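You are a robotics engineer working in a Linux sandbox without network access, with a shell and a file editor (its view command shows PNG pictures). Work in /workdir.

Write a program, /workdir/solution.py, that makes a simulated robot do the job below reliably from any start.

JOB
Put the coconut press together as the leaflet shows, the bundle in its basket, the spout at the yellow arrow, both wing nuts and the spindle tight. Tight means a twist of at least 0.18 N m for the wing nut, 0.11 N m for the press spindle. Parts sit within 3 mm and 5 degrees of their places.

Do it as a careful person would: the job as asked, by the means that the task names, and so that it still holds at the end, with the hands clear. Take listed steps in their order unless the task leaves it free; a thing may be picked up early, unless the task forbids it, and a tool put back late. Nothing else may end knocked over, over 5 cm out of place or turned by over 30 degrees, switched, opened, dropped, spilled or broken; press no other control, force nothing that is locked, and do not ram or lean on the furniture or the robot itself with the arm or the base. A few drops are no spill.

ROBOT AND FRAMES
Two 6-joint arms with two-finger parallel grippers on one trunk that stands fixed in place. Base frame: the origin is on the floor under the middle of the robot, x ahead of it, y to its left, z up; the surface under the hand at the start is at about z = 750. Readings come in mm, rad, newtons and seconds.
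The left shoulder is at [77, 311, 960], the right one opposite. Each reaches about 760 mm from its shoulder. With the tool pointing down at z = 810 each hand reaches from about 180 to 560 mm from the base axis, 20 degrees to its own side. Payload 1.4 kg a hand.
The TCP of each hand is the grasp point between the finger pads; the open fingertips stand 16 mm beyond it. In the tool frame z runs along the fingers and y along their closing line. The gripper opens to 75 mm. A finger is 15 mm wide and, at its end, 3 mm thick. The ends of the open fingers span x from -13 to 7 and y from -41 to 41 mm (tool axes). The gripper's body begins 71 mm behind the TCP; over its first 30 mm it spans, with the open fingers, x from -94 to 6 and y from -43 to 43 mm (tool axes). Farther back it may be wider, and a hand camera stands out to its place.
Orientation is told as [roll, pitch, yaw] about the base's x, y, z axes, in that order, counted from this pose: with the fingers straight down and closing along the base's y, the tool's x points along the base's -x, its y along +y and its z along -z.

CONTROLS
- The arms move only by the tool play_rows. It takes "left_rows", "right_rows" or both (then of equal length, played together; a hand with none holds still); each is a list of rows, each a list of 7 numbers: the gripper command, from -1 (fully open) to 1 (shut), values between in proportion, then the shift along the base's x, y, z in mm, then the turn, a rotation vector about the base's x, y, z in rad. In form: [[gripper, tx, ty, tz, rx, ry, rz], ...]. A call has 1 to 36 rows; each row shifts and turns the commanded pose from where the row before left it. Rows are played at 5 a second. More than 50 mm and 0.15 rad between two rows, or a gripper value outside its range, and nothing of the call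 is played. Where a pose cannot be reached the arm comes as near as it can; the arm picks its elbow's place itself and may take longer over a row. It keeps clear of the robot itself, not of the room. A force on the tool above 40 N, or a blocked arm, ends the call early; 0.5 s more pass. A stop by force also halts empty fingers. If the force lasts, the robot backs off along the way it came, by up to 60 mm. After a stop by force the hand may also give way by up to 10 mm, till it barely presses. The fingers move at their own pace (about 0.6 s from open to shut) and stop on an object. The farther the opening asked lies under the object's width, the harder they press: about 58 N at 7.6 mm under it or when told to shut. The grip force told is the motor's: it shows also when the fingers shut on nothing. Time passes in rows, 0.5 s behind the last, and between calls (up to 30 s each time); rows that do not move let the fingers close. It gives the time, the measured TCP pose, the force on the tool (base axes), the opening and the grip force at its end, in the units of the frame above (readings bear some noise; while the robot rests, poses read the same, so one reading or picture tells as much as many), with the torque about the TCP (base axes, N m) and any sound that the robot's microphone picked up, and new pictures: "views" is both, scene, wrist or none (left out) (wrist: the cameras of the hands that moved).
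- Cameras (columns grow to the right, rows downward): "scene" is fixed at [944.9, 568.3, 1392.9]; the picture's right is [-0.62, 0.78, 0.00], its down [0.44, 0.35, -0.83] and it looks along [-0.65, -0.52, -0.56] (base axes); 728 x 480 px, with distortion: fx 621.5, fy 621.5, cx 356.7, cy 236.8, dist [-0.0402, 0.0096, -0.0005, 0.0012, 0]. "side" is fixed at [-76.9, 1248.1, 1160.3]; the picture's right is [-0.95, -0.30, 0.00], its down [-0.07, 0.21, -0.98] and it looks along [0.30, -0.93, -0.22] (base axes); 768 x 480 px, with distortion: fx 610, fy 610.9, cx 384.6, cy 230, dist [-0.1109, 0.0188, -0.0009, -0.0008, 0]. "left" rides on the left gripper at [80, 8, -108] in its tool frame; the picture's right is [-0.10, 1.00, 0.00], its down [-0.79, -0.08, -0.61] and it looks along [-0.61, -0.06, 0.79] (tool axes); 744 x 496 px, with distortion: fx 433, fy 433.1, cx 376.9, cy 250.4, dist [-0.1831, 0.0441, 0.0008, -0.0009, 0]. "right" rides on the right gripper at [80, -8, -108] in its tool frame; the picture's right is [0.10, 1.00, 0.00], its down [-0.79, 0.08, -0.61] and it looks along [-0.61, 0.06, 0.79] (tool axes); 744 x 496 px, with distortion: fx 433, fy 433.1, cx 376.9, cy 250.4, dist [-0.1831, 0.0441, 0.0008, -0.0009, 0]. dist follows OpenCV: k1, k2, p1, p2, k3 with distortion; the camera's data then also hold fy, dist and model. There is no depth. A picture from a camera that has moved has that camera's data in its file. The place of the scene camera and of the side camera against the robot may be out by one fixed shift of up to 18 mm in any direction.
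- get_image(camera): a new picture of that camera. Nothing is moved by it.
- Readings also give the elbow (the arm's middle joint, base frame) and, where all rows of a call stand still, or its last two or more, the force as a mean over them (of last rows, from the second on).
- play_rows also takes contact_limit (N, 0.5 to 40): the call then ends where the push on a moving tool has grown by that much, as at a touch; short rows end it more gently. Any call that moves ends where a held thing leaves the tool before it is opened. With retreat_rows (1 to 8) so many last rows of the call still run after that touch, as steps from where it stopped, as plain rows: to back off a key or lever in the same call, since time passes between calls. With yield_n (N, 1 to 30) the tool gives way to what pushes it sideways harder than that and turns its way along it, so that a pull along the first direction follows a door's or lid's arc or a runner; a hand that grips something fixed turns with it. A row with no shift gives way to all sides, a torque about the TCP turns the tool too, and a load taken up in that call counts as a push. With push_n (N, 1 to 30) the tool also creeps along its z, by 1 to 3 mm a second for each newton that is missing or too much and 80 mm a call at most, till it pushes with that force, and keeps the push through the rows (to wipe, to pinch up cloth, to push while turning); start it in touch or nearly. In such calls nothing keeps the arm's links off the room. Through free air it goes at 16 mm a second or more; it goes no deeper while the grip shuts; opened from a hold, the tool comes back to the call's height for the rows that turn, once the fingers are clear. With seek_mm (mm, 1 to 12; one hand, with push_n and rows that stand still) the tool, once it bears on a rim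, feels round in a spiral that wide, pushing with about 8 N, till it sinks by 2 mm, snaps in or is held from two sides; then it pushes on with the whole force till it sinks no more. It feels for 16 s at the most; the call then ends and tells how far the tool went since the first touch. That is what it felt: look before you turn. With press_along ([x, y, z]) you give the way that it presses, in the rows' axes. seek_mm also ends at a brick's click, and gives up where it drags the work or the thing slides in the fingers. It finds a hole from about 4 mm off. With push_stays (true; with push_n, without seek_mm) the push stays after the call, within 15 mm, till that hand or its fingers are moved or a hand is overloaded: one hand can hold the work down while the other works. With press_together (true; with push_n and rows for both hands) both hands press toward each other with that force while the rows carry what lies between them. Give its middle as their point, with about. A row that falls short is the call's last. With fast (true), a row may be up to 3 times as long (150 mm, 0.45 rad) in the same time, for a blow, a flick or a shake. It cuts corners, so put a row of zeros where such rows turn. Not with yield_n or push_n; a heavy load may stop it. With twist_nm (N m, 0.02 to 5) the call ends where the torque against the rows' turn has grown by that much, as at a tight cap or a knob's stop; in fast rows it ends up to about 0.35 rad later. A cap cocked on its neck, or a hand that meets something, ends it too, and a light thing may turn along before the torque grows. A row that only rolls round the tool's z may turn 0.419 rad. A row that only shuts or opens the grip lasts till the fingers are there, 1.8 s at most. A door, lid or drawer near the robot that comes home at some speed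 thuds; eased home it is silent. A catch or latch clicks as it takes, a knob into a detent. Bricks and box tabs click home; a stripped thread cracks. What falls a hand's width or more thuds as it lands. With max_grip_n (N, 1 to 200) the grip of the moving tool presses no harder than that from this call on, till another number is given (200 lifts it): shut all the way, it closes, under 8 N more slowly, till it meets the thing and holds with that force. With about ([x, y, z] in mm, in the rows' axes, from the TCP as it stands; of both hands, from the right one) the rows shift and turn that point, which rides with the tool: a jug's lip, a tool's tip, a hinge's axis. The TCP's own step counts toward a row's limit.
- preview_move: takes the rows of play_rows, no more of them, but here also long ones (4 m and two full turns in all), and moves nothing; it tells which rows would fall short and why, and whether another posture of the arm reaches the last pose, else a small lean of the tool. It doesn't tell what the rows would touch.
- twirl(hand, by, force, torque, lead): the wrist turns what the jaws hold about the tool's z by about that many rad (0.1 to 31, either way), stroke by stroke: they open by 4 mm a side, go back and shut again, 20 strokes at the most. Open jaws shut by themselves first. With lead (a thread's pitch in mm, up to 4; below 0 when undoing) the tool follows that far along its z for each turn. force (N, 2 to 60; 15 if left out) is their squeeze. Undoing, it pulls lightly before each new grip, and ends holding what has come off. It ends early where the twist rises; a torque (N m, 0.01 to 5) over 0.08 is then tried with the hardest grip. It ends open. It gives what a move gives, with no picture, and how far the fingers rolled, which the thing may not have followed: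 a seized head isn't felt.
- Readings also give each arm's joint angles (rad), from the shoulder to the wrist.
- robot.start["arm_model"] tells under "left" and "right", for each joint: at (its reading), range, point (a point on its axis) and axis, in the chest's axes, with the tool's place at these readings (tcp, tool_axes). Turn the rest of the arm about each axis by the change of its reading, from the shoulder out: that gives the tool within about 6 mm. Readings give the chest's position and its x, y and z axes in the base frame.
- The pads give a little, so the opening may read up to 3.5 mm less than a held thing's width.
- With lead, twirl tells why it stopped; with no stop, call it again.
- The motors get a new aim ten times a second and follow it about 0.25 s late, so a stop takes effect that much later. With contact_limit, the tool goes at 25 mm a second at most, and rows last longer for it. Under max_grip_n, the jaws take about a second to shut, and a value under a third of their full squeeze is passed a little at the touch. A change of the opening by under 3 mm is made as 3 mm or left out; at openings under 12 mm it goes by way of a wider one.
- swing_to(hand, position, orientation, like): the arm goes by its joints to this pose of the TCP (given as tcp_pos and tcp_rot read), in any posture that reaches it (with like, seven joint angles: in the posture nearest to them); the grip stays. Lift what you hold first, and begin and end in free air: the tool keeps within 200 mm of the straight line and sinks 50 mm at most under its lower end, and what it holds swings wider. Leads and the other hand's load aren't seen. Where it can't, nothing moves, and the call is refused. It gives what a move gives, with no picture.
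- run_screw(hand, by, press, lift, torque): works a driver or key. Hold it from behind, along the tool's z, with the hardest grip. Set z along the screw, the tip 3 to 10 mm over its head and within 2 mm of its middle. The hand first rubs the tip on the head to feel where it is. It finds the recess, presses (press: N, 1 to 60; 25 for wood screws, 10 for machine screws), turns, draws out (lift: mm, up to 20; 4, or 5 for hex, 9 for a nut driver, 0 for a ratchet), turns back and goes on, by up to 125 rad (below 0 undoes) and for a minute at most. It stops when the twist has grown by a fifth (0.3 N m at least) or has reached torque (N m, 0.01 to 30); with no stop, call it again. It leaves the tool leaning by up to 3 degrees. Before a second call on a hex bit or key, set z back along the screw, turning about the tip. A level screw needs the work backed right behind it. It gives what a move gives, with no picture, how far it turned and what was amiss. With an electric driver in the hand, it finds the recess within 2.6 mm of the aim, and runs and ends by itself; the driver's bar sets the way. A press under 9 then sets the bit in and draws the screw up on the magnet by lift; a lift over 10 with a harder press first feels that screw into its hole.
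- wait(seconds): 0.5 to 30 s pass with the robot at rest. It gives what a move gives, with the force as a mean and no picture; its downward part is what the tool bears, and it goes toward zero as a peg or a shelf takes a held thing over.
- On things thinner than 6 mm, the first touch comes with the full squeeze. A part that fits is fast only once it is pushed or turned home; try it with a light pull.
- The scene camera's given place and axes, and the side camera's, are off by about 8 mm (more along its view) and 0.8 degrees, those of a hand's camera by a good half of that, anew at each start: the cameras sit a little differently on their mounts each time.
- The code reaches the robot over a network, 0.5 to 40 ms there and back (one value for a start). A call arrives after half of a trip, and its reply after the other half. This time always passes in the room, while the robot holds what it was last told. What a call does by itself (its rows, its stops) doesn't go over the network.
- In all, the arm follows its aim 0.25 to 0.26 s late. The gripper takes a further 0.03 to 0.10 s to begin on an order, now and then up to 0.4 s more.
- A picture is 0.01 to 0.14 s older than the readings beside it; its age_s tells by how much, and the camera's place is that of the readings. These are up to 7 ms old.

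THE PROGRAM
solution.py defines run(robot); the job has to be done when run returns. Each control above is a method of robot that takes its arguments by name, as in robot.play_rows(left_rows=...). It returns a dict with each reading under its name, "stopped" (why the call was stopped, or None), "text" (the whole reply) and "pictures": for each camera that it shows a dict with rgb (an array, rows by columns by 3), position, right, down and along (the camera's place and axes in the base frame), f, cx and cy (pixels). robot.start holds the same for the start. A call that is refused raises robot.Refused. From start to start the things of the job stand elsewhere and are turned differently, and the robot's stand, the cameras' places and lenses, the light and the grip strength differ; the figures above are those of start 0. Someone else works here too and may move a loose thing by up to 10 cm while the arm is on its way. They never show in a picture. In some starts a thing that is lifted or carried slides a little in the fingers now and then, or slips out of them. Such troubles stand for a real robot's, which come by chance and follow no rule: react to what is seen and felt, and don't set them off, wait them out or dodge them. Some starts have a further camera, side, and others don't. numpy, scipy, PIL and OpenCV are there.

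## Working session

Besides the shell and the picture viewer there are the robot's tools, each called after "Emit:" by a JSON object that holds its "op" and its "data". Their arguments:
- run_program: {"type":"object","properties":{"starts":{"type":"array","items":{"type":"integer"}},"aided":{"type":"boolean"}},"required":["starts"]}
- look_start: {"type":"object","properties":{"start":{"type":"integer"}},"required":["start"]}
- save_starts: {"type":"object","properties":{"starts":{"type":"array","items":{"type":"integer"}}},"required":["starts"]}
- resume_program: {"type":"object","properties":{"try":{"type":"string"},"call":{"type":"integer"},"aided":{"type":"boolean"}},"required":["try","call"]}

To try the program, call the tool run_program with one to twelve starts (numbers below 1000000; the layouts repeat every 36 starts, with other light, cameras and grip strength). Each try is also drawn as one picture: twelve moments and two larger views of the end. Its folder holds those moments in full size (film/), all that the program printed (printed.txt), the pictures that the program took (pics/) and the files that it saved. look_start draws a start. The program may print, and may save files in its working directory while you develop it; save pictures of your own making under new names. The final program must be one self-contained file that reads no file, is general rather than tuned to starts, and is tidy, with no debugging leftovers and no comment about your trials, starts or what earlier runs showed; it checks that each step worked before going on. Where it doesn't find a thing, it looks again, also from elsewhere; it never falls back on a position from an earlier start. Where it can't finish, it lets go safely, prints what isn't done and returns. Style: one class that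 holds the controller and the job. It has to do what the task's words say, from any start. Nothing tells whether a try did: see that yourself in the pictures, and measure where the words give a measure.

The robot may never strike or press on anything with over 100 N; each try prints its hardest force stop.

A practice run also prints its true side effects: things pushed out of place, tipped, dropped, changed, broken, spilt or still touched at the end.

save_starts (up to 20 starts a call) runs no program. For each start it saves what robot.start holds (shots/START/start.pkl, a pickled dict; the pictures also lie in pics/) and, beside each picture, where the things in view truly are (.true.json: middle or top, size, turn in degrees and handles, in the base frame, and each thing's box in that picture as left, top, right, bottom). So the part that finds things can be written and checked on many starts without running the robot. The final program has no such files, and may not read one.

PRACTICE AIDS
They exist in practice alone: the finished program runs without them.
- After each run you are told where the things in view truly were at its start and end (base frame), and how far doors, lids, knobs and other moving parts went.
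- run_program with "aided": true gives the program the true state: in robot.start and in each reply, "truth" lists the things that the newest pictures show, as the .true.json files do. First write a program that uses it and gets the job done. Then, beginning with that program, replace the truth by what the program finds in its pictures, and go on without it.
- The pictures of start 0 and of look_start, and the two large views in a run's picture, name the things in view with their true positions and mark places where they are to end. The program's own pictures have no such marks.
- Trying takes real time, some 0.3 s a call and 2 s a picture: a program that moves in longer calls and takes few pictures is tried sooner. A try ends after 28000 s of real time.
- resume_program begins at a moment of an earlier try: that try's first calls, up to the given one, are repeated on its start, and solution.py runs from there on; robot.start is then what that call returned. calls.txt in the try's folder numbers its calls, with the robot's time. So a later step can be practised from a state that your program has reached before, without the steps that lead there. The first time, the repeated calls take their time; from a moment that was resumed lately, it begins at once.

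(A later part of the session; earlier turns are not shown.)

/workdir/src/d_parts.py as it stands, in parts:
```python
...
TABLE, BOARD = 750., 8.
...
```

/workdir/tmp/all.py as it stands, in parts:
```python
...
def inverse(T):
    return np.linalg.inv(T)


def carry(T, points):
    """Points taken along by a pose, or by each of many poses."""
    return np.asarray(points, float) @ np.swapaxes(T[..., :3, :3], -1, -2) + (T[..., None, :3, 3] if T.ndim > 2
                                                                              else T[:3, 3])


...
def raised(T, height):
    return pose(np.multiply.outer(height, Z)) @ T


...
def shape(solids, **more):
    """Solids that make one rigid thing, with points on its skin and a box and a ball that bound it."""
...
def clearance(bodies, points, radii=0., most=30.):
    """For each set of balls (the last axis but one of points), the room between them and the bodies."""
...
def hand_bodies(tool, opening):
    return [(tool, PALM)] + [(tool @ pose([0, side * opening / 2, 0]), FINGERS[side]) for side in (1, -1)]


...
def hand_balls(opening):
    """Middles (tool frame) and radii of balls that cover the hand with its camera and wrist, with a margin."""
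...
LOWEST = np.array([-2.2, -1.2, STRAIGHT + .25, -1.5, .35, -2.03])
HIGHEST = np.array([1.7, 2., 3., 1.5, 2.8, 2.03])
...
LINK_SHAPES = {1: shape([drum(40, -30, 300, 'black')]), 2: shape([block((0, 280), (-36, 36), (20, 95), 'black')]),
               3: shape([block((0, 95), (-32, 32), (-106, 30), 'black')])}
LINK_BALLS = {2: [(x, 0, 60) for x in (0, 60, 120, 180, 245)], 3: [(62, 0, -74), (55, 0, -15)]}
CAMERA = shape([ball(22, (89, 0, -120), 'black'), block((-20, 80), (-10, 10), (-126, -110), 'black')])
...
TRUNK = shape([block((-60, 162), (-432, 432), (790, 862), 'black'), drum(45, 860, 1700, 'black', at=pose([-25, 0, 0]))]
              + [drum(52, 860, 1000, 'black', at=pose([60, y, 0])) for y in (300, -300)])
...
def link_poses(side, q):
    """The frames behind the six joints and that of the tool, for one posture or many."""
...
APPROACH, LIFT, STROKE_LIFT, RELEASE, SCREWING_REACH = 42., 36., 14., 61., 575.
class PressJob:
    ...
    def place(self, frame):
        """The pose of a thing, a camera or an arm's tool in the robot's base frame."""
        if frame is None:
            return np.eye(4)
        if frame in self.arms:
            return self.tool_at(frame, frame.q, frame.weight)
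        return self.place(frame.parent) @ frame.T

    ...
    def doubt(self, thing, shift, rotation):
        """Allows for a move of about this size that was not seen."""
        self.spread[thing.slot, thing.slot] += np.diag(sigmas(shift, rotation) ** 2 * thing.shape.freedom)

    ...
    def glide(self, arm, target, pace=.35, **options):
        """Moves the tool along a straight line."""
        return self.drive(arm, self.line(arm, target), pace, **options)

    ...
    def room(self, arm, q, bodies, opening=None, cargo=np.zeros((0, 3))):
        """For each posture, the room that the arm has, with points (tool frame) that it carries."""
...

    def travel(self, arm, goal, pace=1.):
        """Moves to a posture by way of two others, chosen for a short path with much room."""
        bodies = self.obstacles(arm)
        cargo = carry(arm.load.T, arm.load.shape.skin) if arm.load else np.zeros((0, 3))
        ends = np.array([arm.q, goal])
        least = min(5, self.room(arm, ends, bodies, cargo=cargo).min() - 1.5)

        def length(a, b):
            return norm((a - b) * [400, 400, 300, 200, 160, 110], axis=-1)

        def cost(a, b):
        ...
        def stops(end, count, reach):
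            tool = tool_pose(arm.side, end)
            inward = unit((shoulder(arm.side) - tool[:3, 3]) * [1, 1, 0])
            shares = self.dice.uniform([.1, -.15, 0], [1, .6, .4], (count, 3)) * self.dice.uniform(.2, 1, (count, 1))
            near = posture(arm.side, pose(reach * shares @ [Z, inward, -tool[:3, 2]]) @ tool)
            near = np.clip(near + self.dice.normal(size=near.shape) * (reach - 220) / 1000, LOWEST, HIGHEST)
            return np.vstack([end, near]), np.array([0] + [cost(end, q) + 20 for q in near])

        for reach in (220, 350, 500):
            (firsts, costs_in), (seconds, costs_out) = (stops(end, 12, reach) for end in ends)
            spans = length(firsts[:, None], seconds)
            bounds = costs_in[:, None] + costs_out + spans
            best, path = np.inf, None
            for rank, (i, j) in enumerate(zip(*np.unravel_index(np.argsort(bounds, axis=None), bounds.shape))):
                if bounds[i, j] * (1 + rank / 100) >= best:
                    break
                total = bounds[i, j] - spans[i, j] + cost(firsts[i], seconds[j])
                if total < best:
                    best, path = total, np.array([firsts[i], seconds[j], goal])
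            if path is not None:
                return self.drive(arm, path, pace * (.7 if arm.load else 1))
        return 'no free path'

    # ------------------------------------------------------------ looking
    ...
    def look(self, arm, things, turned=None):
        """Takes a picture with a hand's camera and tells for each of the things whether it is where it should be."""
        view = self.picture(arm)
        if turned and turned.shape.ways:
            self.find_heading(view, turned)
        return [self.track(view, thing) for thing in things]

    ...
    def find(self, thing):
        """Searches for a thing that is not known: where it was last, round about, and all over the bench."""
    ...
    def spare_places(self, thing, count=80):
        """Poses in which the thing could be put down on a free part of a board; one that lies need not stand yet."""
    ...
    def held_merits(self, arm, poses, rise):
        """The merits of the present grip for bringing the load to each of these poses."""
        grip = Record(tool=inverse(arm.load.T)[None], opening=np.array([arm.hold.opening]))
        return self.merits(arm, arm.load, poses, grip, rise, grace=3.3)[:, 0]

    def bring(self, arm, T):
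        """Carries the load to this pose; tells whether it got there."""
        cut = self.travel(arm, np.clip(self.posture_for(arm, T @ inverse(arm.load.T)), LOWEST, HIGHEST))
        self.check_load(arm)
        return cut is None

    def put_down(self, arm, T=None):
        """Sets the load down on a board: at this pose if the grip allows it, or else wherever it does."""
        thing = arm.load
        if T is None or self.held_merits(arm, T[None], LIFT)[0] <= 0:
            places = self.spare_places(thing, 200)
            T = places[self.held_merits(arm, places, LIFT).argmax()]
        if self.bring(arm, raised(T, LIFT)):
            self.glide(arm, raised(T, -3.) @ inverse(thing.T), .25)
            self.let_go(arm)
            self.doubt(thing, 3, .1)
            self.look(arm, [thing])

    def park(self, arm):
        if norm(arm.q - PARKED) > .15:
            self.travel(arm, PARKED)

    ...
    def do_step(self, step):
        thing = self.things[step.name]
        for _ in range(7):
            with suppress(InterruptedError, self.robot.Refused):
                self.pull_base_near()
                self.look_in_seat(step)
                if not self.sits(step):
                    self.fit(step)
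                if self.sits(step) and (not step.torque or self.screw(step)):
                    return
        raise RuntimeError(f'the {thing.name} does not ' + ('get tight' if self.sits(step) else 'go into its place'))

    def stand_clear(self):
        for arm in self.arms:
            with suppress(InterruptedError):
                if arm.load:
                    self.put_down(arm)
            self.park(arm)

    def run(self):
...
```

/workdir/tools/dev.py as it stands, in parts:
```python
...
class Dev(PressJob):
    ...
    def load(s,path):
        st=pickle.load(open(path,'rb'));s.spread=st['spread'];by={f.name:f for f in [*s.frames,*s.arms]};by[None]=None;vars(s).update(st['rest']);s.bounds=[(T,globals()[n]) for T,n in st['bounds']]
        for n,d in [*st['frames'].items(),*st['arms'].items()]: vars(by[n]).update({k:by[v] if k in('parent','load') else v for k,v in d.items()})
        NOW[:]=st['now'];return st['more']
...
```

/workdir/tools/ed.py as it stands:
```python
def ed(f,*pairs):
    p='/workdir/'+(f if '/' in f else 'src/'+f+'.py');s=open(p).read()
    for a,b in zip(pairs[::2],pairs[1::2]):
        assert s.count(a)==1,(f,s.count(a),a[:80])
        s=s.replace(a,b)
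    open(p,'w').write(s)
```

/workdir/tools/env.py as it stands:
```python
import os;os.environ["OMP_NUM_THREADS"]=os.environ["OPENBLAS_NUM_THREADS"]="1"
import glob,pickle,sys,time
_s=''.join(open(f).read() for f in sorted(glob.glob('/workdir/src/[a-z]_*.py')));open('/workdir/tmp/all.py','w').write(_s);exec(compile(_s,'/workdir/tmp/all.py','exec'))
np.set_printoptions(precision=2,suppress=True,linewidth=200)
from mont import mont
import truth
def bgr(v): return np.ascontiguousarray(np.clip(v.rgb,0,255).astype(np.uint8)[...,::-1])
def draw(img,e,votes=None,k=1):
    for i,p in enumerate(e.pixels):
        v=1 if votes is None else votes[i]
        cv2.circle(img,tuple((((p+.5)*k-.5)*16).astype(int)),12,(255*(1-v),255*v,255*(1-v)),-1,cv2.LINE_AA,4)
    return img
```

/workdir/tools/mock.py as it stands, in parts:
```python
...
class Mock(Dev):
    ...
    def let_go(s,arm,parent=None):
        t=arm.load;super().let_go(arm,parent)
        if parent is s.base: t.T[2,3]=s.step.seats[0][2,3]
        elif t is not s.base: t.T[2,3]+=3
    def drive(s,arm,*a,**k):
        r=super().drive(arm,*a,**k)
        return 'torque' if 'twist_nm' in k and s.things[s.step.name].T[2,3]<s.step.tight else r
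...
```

```bash
cd /workdir; grep -n "would meet" runs/028_start32/log.txt | head -3 | cut -c1-200; grep -c "would meet" runs/02[68]*/log.txt; cat src/c_hand.py
```

```text
2551: 827 1126.8 TEXT play_rows right hand out of reach, approached as far as the arm can: row 10 (row 10: the arm would meet the robot's body; short by 5.0 mm and 0.052 rad) | the right wrist leant o
2556: 829 1129.0 TEXT play_rows right hand out of reach, approached as far as the arm can: row 1 (row 1: the arm would meet the robot's body; short by 15.0 mm and 0.035 rad)
2561: 831 1131.4 TEXT play_rows right hand out of reach, approached as far as the arm can: row 1 (row 1: the arm would meet the robot's body; short by 15.0 mm and 0.035 rad)
runs/026_start1/log.txt:10
runs/026_start10/log.txt:0
runs/026_start25/log.txt:0
runs/026_start26/log.txt:0
runs/026_start28/log.txt:0
runs/026_start29/log.txt:0
runs/026_start30/log.txt:0
runs/026_start31/log.txt:0
runs/026_start32/log.txt:0
runs/026_start33/log.txt:0
runs/026_start34/log.txt:0
runs/026_start35/log.txt:0
runs/028_start0/log.txt:0
runs/028_start1/log.txt:0
runs/028_start16/log.txt:0
runs/028_start2/log.txt:0
runs/028_start26/log.txt:0
runs/028_start3/log.txt:0
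runs/028_start32/log.txt:12
runs/028_start4/log.txt:0
runs/028_start5/log.txt:0
runs/028_start6/log.txt:0
runs/028_start7/log.txt:0
runs/028_start8/log.txt:0

# ---------------------------------------------------------------- the hand

FINGER_FRONT = [(6.6, 24.94, -61.4), (6.6, 24.85, -54.4), (6.6, 8.52, -15.4), (6.6, 6.76, -9.4), (6.6, 5.07, .6),
                (6.6, 3.67, 8.6), (6.6, 2.3, 15.1)]
FINGER_BACK = [(-2.6, 0, 15.6), (-7.8, -.15, 10.6), (-17.1, 0, .6), (-44.3, 1.8, -29.4), (-52.2, 2.4, -37.4)]
FINGER_END = [(6.1, 2.2, 15.1), (6.1, .6, 15.1)]
FINGER_CUTS = [(16, -3, 2.8), (-15, -31.5, 8.6), (-38, -53, 18.4), (-54, -94, 25.3), (-71, -94, 25.3)]  # z, back, thick


def finger(side):
    cuts = [[(x, side * y, z) for x in (7, back) for y in (0, thick)] for z, back, thick in FINGER_CUTS]
    return shape([hull(a + b, 'black') for a, b in zip(cuts, cuts[1:])])


FINGERS = {side: finger(side) for side in (1, -1)}
PALM = shape([block((-94, 7), (-44, 44), (-90, -62), 'black'), block((-92, -60), (-17, 17), (-114, -90), 'black'),
              drum(30, -200, -90, 'black', at=pose([-44, 0, 0]))])


def hand_bodies(tool, opening):
    return [(tool, PALM)] + [(tool @ pose([0, side * opening / 2, 0]), FINGERS[side]) for side in (1, -1)]


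def finger_edges(view, mount, opening):
    """The outlines of a hand's fingers in its own camera, with their rates for a step of the camera's mount."""
    lines = np.array([pair for chain in (FINGER_FRONT, FINGER_BACK, FINGER_END) for pair in zip(chain, chain[1:])])
    points, tangents = along_lines(lines + [0, opening / 2, 0], 1.5)
    points, tangents = np.vstack([points, points * [1, -1, 1]]), np.vstack([-tangents, tangents * [1, -1, 1]])
    edges = project_edges(view, mount, pose(mount[:3, 3]), points - mount[:3, 3], tangents)
    edges.rates = -edges.rates
    edges.paint = np.full(len(points), 'black')
    edges.outline = edges.weight = edges.trust = np.ones(len(points))
    return subset(edges, in_picture(view, edges.pixels) & (edges.pixels[:, 1] < .85 * view.size[1]))


def hand_balls(opening):
    """Middles (tool frame) and radii of balls that cover the hand with its camera and wrist, with a margin."""
    cuts = between(FINGER_CUTS, [0, .2, .45, .7, 1, 1.4, 1.8, 2.3, 2.7])
    balls = [(x, side * (opening / 2 + y), z, (16 - z) / 16) for z, back, thick in cuts for side in (1, -1)
             for x in np.linspace(7, back, 2 + int(-back / 13)) for y in (0, thick)]
    balls += [(x, y, -73, 21) for x in (-4, -30, -56, -82) for y in np.linspace(-1, 1, 5) * max(32, opening / 2 + 12)]
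    balls += [(-44, 0, z, 37) for z in (-105, -135, -166, -195)] + [(x, 0, -118, 16) for x in (5, 25, 45, 65)]
    balls = np.array(balls + [(89, 0, -120, 32)], float)
    return balls[:, :3], balls[:, 3]


# ---------------------------------------------------------------- the arm

DOWN = np.diag([-1., 1., -1.])
UPPER_ARM, FOREARM, WRIST_LINK, WRIST_TO_TCP = 264., np.array([245., 0, 60]), 74.05, np.array([-43.95, 0, -166.3])
STRAIGHT = np.arctan2(FOREARM[2], FOREARM[0])
LOWEST = np.array([-2.2, -1.2, STRAIGHT + .25, -1.5, .35, -2.03])
HIGHEST = np.array([1.7, 2., 3., 1.5, 2.8, 2.03])
FRICTION = np.array([3., 9., 8., 5., 6.5, 5.5]) / 1000  # rad by which each joint trails its aim
STIFFNESS = np.array([80., 80., 80., 40., 12., 10.])  # N m per rad
LINK_MASSES = [(1, 1.47, (0, 0, 132)), (2, .98, (122, 0, 30)), (3, .47, (50, 0, -44)), (4, .4, (0, 0, 0)),
               (5, .55, (-3, 0, -85))]
LINK_SHAPES = {1: shape([drum(40, -30, 300, 'black')]), 2: shape([block((0, 280), (-36, 36), (20, 95), 'black')]),
               3: shape([block((0, 95), (-32, 32), (-106, 30), 'black')])}
LINK_BALLS = {2: [(x, 0, 60) for x in (0, 60, 120, 180, 245)], 3: [(62, 0, -74), (55, 0, -15)]}
CAMERA = shape([ball(22, (89, 0, -120), 'black'), block((-20, 80), (-10, 10), (-126, -110), 'black')])
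HAND_SPACE = shape([block((-115, 125), (-75, 75), (-230, -40), 'black')])
TRUNK = shape([block((-60, 162), (-432, 432), (790, 862), 'black'), drum(45, 860, 1700, 'black', at=pose([-25, 0, 0]))]
              + [drum(52, 860, 1000, 'black', at=pose([60, y, 0])) for y in (300, -300)])


def shoulder(side):
    return np.array([60., 300 * side, 960])


def joint_axes(side):
    return np.array([-side * Z, Y, Y, Y, side * X, side * Z])


def link_poses(side, q):
    """The frames behind the six joints and that of the tool, for one posture or many."""
    q = np.asarray(q) - np.array([0, 0, 1, 1, 1, 0]) * np.pi / 2
    places = [shoulder(side), 20 * X, UPPER_ARM * Z, FOREARM, -WRIST_LINK * Z, 0 * Z]
    frames = [np.eye(4)]
    for joint, (place, axis) in enumerate(zip(places, joint_axes(side))):
        frames.append(frames[-1] @ pose(place, turn(q[..., joint, None] * axis)))
    return frames[1:] + [frames[-1] @ pose(WRIST_TO_TCP, DOWN)]


def tool_pose(side, q):
    return link_poses(side, q)[-1]


def posture(side, T):
    """The joint angles for tool poses; beyond reach, the elbow is given as overstretched."""
    axes = T[..., :3, :3] @ DOWN
    wrist = T[..., :3, 3] - axes @ WRIST_TO_TCP - shoulder(side)
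    bearing = np.arctan2(wrist[..., 1], wrist[..., 0])
    c, s = np.cos(bearing)[..., None], np.sin(bearing)[..., None]
    ahead, across = c * axes[..., 0, :] + s * axes[..., 1, :], c * axes[..., 1, :] - s * axes[..., 0, :]
    pitch = np.arctan2(ahead[..., 2], axes[..., 2, 2])
    x = np.hypot(wrist[..., 0], wrist[..., 1]) - 20 + WRIST_LINK * np.sin(pitch)
    z = wrist[..., 2] + WRIST_LINK * np.cos(pitch)
    fore = norm(FOREARM)
    elbow = np.arccos(np.clip((x * x + z * z - UPPER_ARM ** 2 - fore ** 2) / (2 * UPPER_ARM * fore), -1, 1))
    lean = np.arctan2(x, z) - np.arctan2(fore * np.sin(elbow), UPPER_ARM + fore * np.cos(elbow))
    return np.stack([-side * bearing, lean, elbow + STRAIGHT, pitch - lean - elbow - STRAIGHT + np.pi,
                     np.pi / 2 - side * np.arcsin(np.clip(across[..., 2], -1, 1)),
                     side * np.arctan2(across[..., 0], across[..., 1])], -1)


def leeway(q):
    """How far (rad) a posture is from the nearest joint limit."""
    return np.minimum(q - LOWEST, HIGHEST - q).min(-1)


def arm_statics(side, q):
    """The step of the tool per turn of each joint (a row each), and the torque (N m) of the arm's weight on it."""
    frames = np.stack(link_poses(side, q), -3)
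    joints, tcp = frames[..., :6, :3, 3], frames[..., 6:, :3, 3]
    axes = np.einsum('...jab,jb->...ja', frames[..., :6, :3, :3], joint_axes(side))
    torque = sum((np.arange(6) <= link) * np.cross(axes, frames[..., [link], :3, :] @ [*at, 1] - joints)[..., 2] * mass
                 for link, mass, at in LINK_MASSES)
    return np.concatenate([np.cross(axes, tcp - joints), axes], -1), torque * -9.81e-3


def told_tool(reply, hand):
    return pose(reply[hand + '_tcp_pos'], Rotation.from_euler('xyz', reply[hand + '_tcp_rot']).as_matrix() @ DOWN)
```

```bash
cd /workdir; W=420 tools/lg 028_start32 815 830 | head -30; cd tools; python3 - <<'E'
import pickle,glob
for n in ['0826','0828','0830']:
    for f in glob.glob('/workdir/runs/028_start32/s%s.pkl'%n):
        import sys;sys.path.insert(0,'/workdir')
        from t import *
        st=pickle.load(open(f,'rb'));print(n,st['arms']['right']['q'],st['arms']['left']['q'])
E
```

```text
 819 1103.6 hover right => [-5.1 14.9 160.8 ] y3.9 l1.4 cpu7.8
 820 1105.5 lower right => 16.0 F[-0.5  0.5  2.7] M[-0.1   0.31  0.26] o31.5 rel[-2.2 17.1 161.4 ] y3.0 l2.2 cpu0.0
 823 1109.0 set_in right beam => ('HELD', '[-5.7 15.8 162.1 ] y3.9 l3.3') cpu9.3
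 824 1115.8 travel r [372. 119. 789.]  err [12.0 40.7 87.4 1.1 -12.1 7.8] cpu0.9
 825 1115.8 check_load right => lean 7.9 o31.2 cpu0.4
 827 1126.8 TEXT play_rows right hand out of reach, approached as far as the arm can: row 10 (row 10: the arm would meet the robot's body; short by 5.0 mm and 0.052 rad) | the right wrist leant on something, up to 15 N
 827 1126.8 travel r [315.  93. 827.] a row fell short err [3.0 -23.6 120.6 -1.0 -6.3 -162.2] cpu2.6
 828 1126.8 check_load right => lean 14.5 o31.9 cpu0.1
 828 1126.8 put_down right => None cpu2.8
 829 1129.0 TEXT play_rows right hand out of reach, approached as far as the arm can: row 1 (row 1: the arm would meet the robot's body; short by 15.0 mm and 0.035 rad)
 829 1129.0 travel r [313.  90. 826.] a row fell short err [-155.5 -215.3 -3.0 -2.0 17.6 -48.5] cpu1.1
 830 1129.0 check_load right => lean 14.4 o31.7 cpu0.1
 830 1129.0 put_down right => None cpu1.3
0828 [1.32 1.12 1.08 1.37 2.83 2.01] [ 0.18  0.71  0.95  1.33  0.7  -1.73]
0830 [1.33 1.12 1.09 1.38 2.83 2.  ] [ 0.18  0.71  0.95  1.34  0.7  -1.73]
```

```bash
cd /workdir/tools; cat t.py | head -40; python3 - <<'E'
import pickle,glob
from t import *
q=np.array([1.32,1.12,1.08,1.37,2.83,2.01]);ql=np.array([ 0.18,0.71,0.95,1.33,0.7,-1.73])
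L=link_poses(-1,q);m,r=hand_balls(75);P=carry(L[-1],m)
for i,b in LINK_SHAPES.items():
    d=[clearance([(L[i],b)],P[k:k+1],r[k:k+1],300.) for k in range(len(P))];k=np.argmin(d);print(i,d[k],m[k],d[-1])
Ll=link_poses(1,ql);bod=[(Ll[i],b) for i,b in LINK_SHAPES.items()]+hand_bodies(Ll[-1],75)+[(Ll[-1],CAMERA)]
print('other',clearance(bod,P,r,300.),[clearance(bod,carry(L[i],b),np.full(len(b),45.),300.) for i,b in LINK_BALLS.items()],Ll[-1][:3,3])
print('trunk',clearance([(np.eye(4),TRUNK)],P,r,300.),[clearance([(np.eye(4),TRUNK)],carry(L[i],b),np.full(len(b),45.),300.) for i,b in LINK_BALLS.items()])
print([l[:3,3] for l in L]);print(L[-1])
E
```

```text
from mock import *
def setup(s,upto):
    r=Ideal(s);j=J[0]=Mock(Spy(r));j.load('/workdir/tmp/belief%d.pkl'%s)
    for st in STEPS:
        if st.name==upto: return j,st
        j.assume(j.things[st.name],st.seats[0],sigmas(.3,.003),j.base)
if __name__=='__main__':
  for s in (7,21,10,0):
    j,st=setup(s,'bundle');t=j.things['bundle'];g=grips_of(BUNDLE);goals=j.place(j.base)@st.seats
    if s==7:
        print(len(g.tool))
        for T,w in zip(g.tool,g.worth):
            if T[2,2]<-.7 and T[1,1]>0:
                m,r=hand_balls(63);m2,r2=hand_balls(60);print(T[:3,3].round(1),T[:3,2],w,'%.1f %.1f'%(clearance(j.bodies([t]),carry(goals[3]@T,m),r),clearance(j.bodies([t]),carry(goals[3]@T,m2),r2)))
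    for arm in j.arms:
        m=j.merits(arm,t,goals,g,88);h=j.merits(arm,t,j.place(t)[None],g,LIFT,75)[0];k=m.max(0)>0
        print(s,arm.name,np.flatnonzero(k),m.max(0)[k],h[k],'lean %.0f'%(57*lean_of(t.T)),t.T[:3,3].round())
1 159.5065945372532 [-82.  -49.5 -73. ] 288.97604318627197
2 -13.097696588112512 [ -44.    0. -195.] 115.43207629646236
3 -36.978739057395046 [ -44.    0. -166.] 64.78181654289529
other 81.45640410727086 [np.float64(43.4820439741529), np.float64(35.41420670912477)] [515.18 116.3  987.28]
trunk -13.330368371584996 [np.float64(68.53242757507184), np.float64(-18.774221882562244)]
[array([  60., -300.,  960.]), array([  64.96, -280.63,  960.  ]), array([ 123.94,  -50.43, 1075.02]), array([181.86, 175.66, 979.35]), array([174.22, 145.86, 911.99]), array([174.22, 145.86, 911.99]), array([310.81,  90.31, 823.41])]
[[ -0.26   0.37   0.89 310.81]
 [  0.1    0.93  -0.36  90.31]
 [ -0.96  -0.01  -0.28 823.41]
 [  0.     0.     0.     1.  ]]
```

```bash
cd /workdir/tools; python3 - <<'E'
from ed import ed
ed('g_move','''        for reach in (220, 350, 500):
''','''        cut = 'no free path'
        for reach in (220, 350, 500):
''','''                return self.drive(arm, path, pace * (.7 if arm.load else 1))
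        return 'no free path'
''','''                cut = self.drive(arm, path, .7 if arm.load else 1.)
                break
        if cut:
            near = np.clip(arm.q + self.dice.uniform(-.08, .08, (80, 6)), LOWEST, HIGHEST)
            self.drive(arm, near[self.room(arm, near, bodies, cargo=cargo).argmax()], .3)
        return cut
''','''    def travel(self, arm, goal, pace=1.):
        """Moves to a posture by way of two others, chosen for a short path with much room."""
''','''    def travel(self, arm, goal):
        """Moves to a posture by way of two others, chosen for a short path with much room.

        If it does not get there, it backs off to where it has more room, and tells why."""
''')
ed('i_grasp','''        if T is None or self.held_merits(arm, T[None], LIFT)[0] <= 0:
            places = self.spare_places(thing, 200)
            T = places[self.held_merits(arm, places, LIFT).argmax()]
        if self.bring(arm, raised(T, LIFT)):
            self.glide(arm, raised(T, -3.) @ inverse(thing.T), .25)
            self.let_go(arm)
            self.doubt(thing, 3, .1)
            self.look(arm, [thing])
''','''        for count in range(4):
            if T is None or count > 1 or self.held_merits(arm, T[None], LIFT)[0] <= 0:
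                places = self.spare_places(thing, 200)
                T = places[self.held_merits(arm, places, LIFT).argmax()]
            if self.bring(arm, raised(T, LIFT)):
                self.glide(arm, raised(T, -3.) @ inverse(thing.T), .25)
                break
        else:
            height = carry(self.place(thing), thing.shape.skin)[:, 2].min() - TABLE
            self.glide(arm, raised(self.place(arm), -height), .1, contact_limit=8)
        self.let_go(arm)
        self.doubt(thing, 3, .1)
        self.look(arm, [thing])
''')
ed('l_job','''            with suppress(InterruptedError):
                if arm.load:
                    self.put_down(arm)
            self.park(arm)
''','''            with suppress(InterruptedError, self.robot.Refused):
                if arm.load:
                    self.put_down(arm)
        for arm in self.arms * 2:
            arm.grip = 75.
            self.park(arm)
''')
E
grep -n "travel(" ../src/*.py | grep -v def | cut -c1-160; grep -n "def play\|def drive\|def glide\|def travel" mock.py; cat build.py; cat full.py 2>/dev/null | head -20
```

```text
../src/h_look.py:189:                self.travel(arm, q)
../src/h_look.py:211:            self.travel(arm, q)
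../src/i_grasp.py:80:        if self.travel(arm, self.posture_for(arm, planned @ grip.tool @ pose(-APPROACH * Z))):
../src/i_grasp.py:137:        cut = self.travel(arm, np.clip(self.posture_for(arm, T @ inverse(arm.load.T)), LOWEST, HIGHEST))
../src/i_grasp.py:160:            self.travel(arm, PARKED)
../src/j_fit.py:15:            self.travel(watcher, q)
../src/k_screw.py:34:            if self.travel(arm, self.posture_for(arm, above)):
5:    def play_rows(s,fast=False,**k):
32:    def drive(s,arm,*a,**k):
import glob,sys
s=''.join(open(f).read() for f in sorted(glob.glob('/workdir/src/[a-z]_*.py')))
for f in sys.argv[1:]: s+='\n'+open('/workdir/tools/'+f+'.py').read()
open('/workdir/solution.py','w').write(s);compile(s,'solution.py','exec');print(s.count('\n'),'lines')
def main(j): j.run()
```

```bash
cd /workdir/tools; python3 - <<'E'
from ed import ed
ed('l_job','''        for arm in self.arms:
            with suppress(InterruptedError, self.robot.Refused):
                if arm.load:
                    self.put_down(arm)
        for arm in self.arms * 2:
            arm.grip = 75.
            self.park(arm)
''','''        for arm in self.arms * 2:
            with suppress(InterruptedError, self.robot.Refused):
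                if arm.load:
                    self.put_down(arm)
                self.park(arm)
''')
ed('h_look','''        for _ in range(6):
            self.find(thing)
''','''        for _ in range(9):
            self.find(thing)
''')
E
python3 build.py dev full; (WD=w0 python3 mock.py 9 2>&1 | tail -3 | cut -c1-200) & (WD=w1 python3 mock.py 19 2>&1 | tail -3 | cut -c1-200); wait; python3 build.py dev full
```

```text
1931 lines
The press is together and tight.
19 t1020 cpu39 pics193  bas:r0.97 pan:l0.20 bas:r0.97 bun:l0.19 pla:l0.78 tub:r0.83 tub:r0.63 bea:r0.70 nut:r0.43 nut:r0.14 spi:r0.29 [11, 28, 16]
The press is together and tight.
9 t852 cpu48 pics177  pan:l0.13 bas:l0.97 bun:l0.43 pla:l0.97 tub:r0.90 tub:r0.63 bea:r0.29 nut:r0.43 nut:r0.31 spi:r0.01> spi:l0.40 [8, 15, 13]
1931 lines
```

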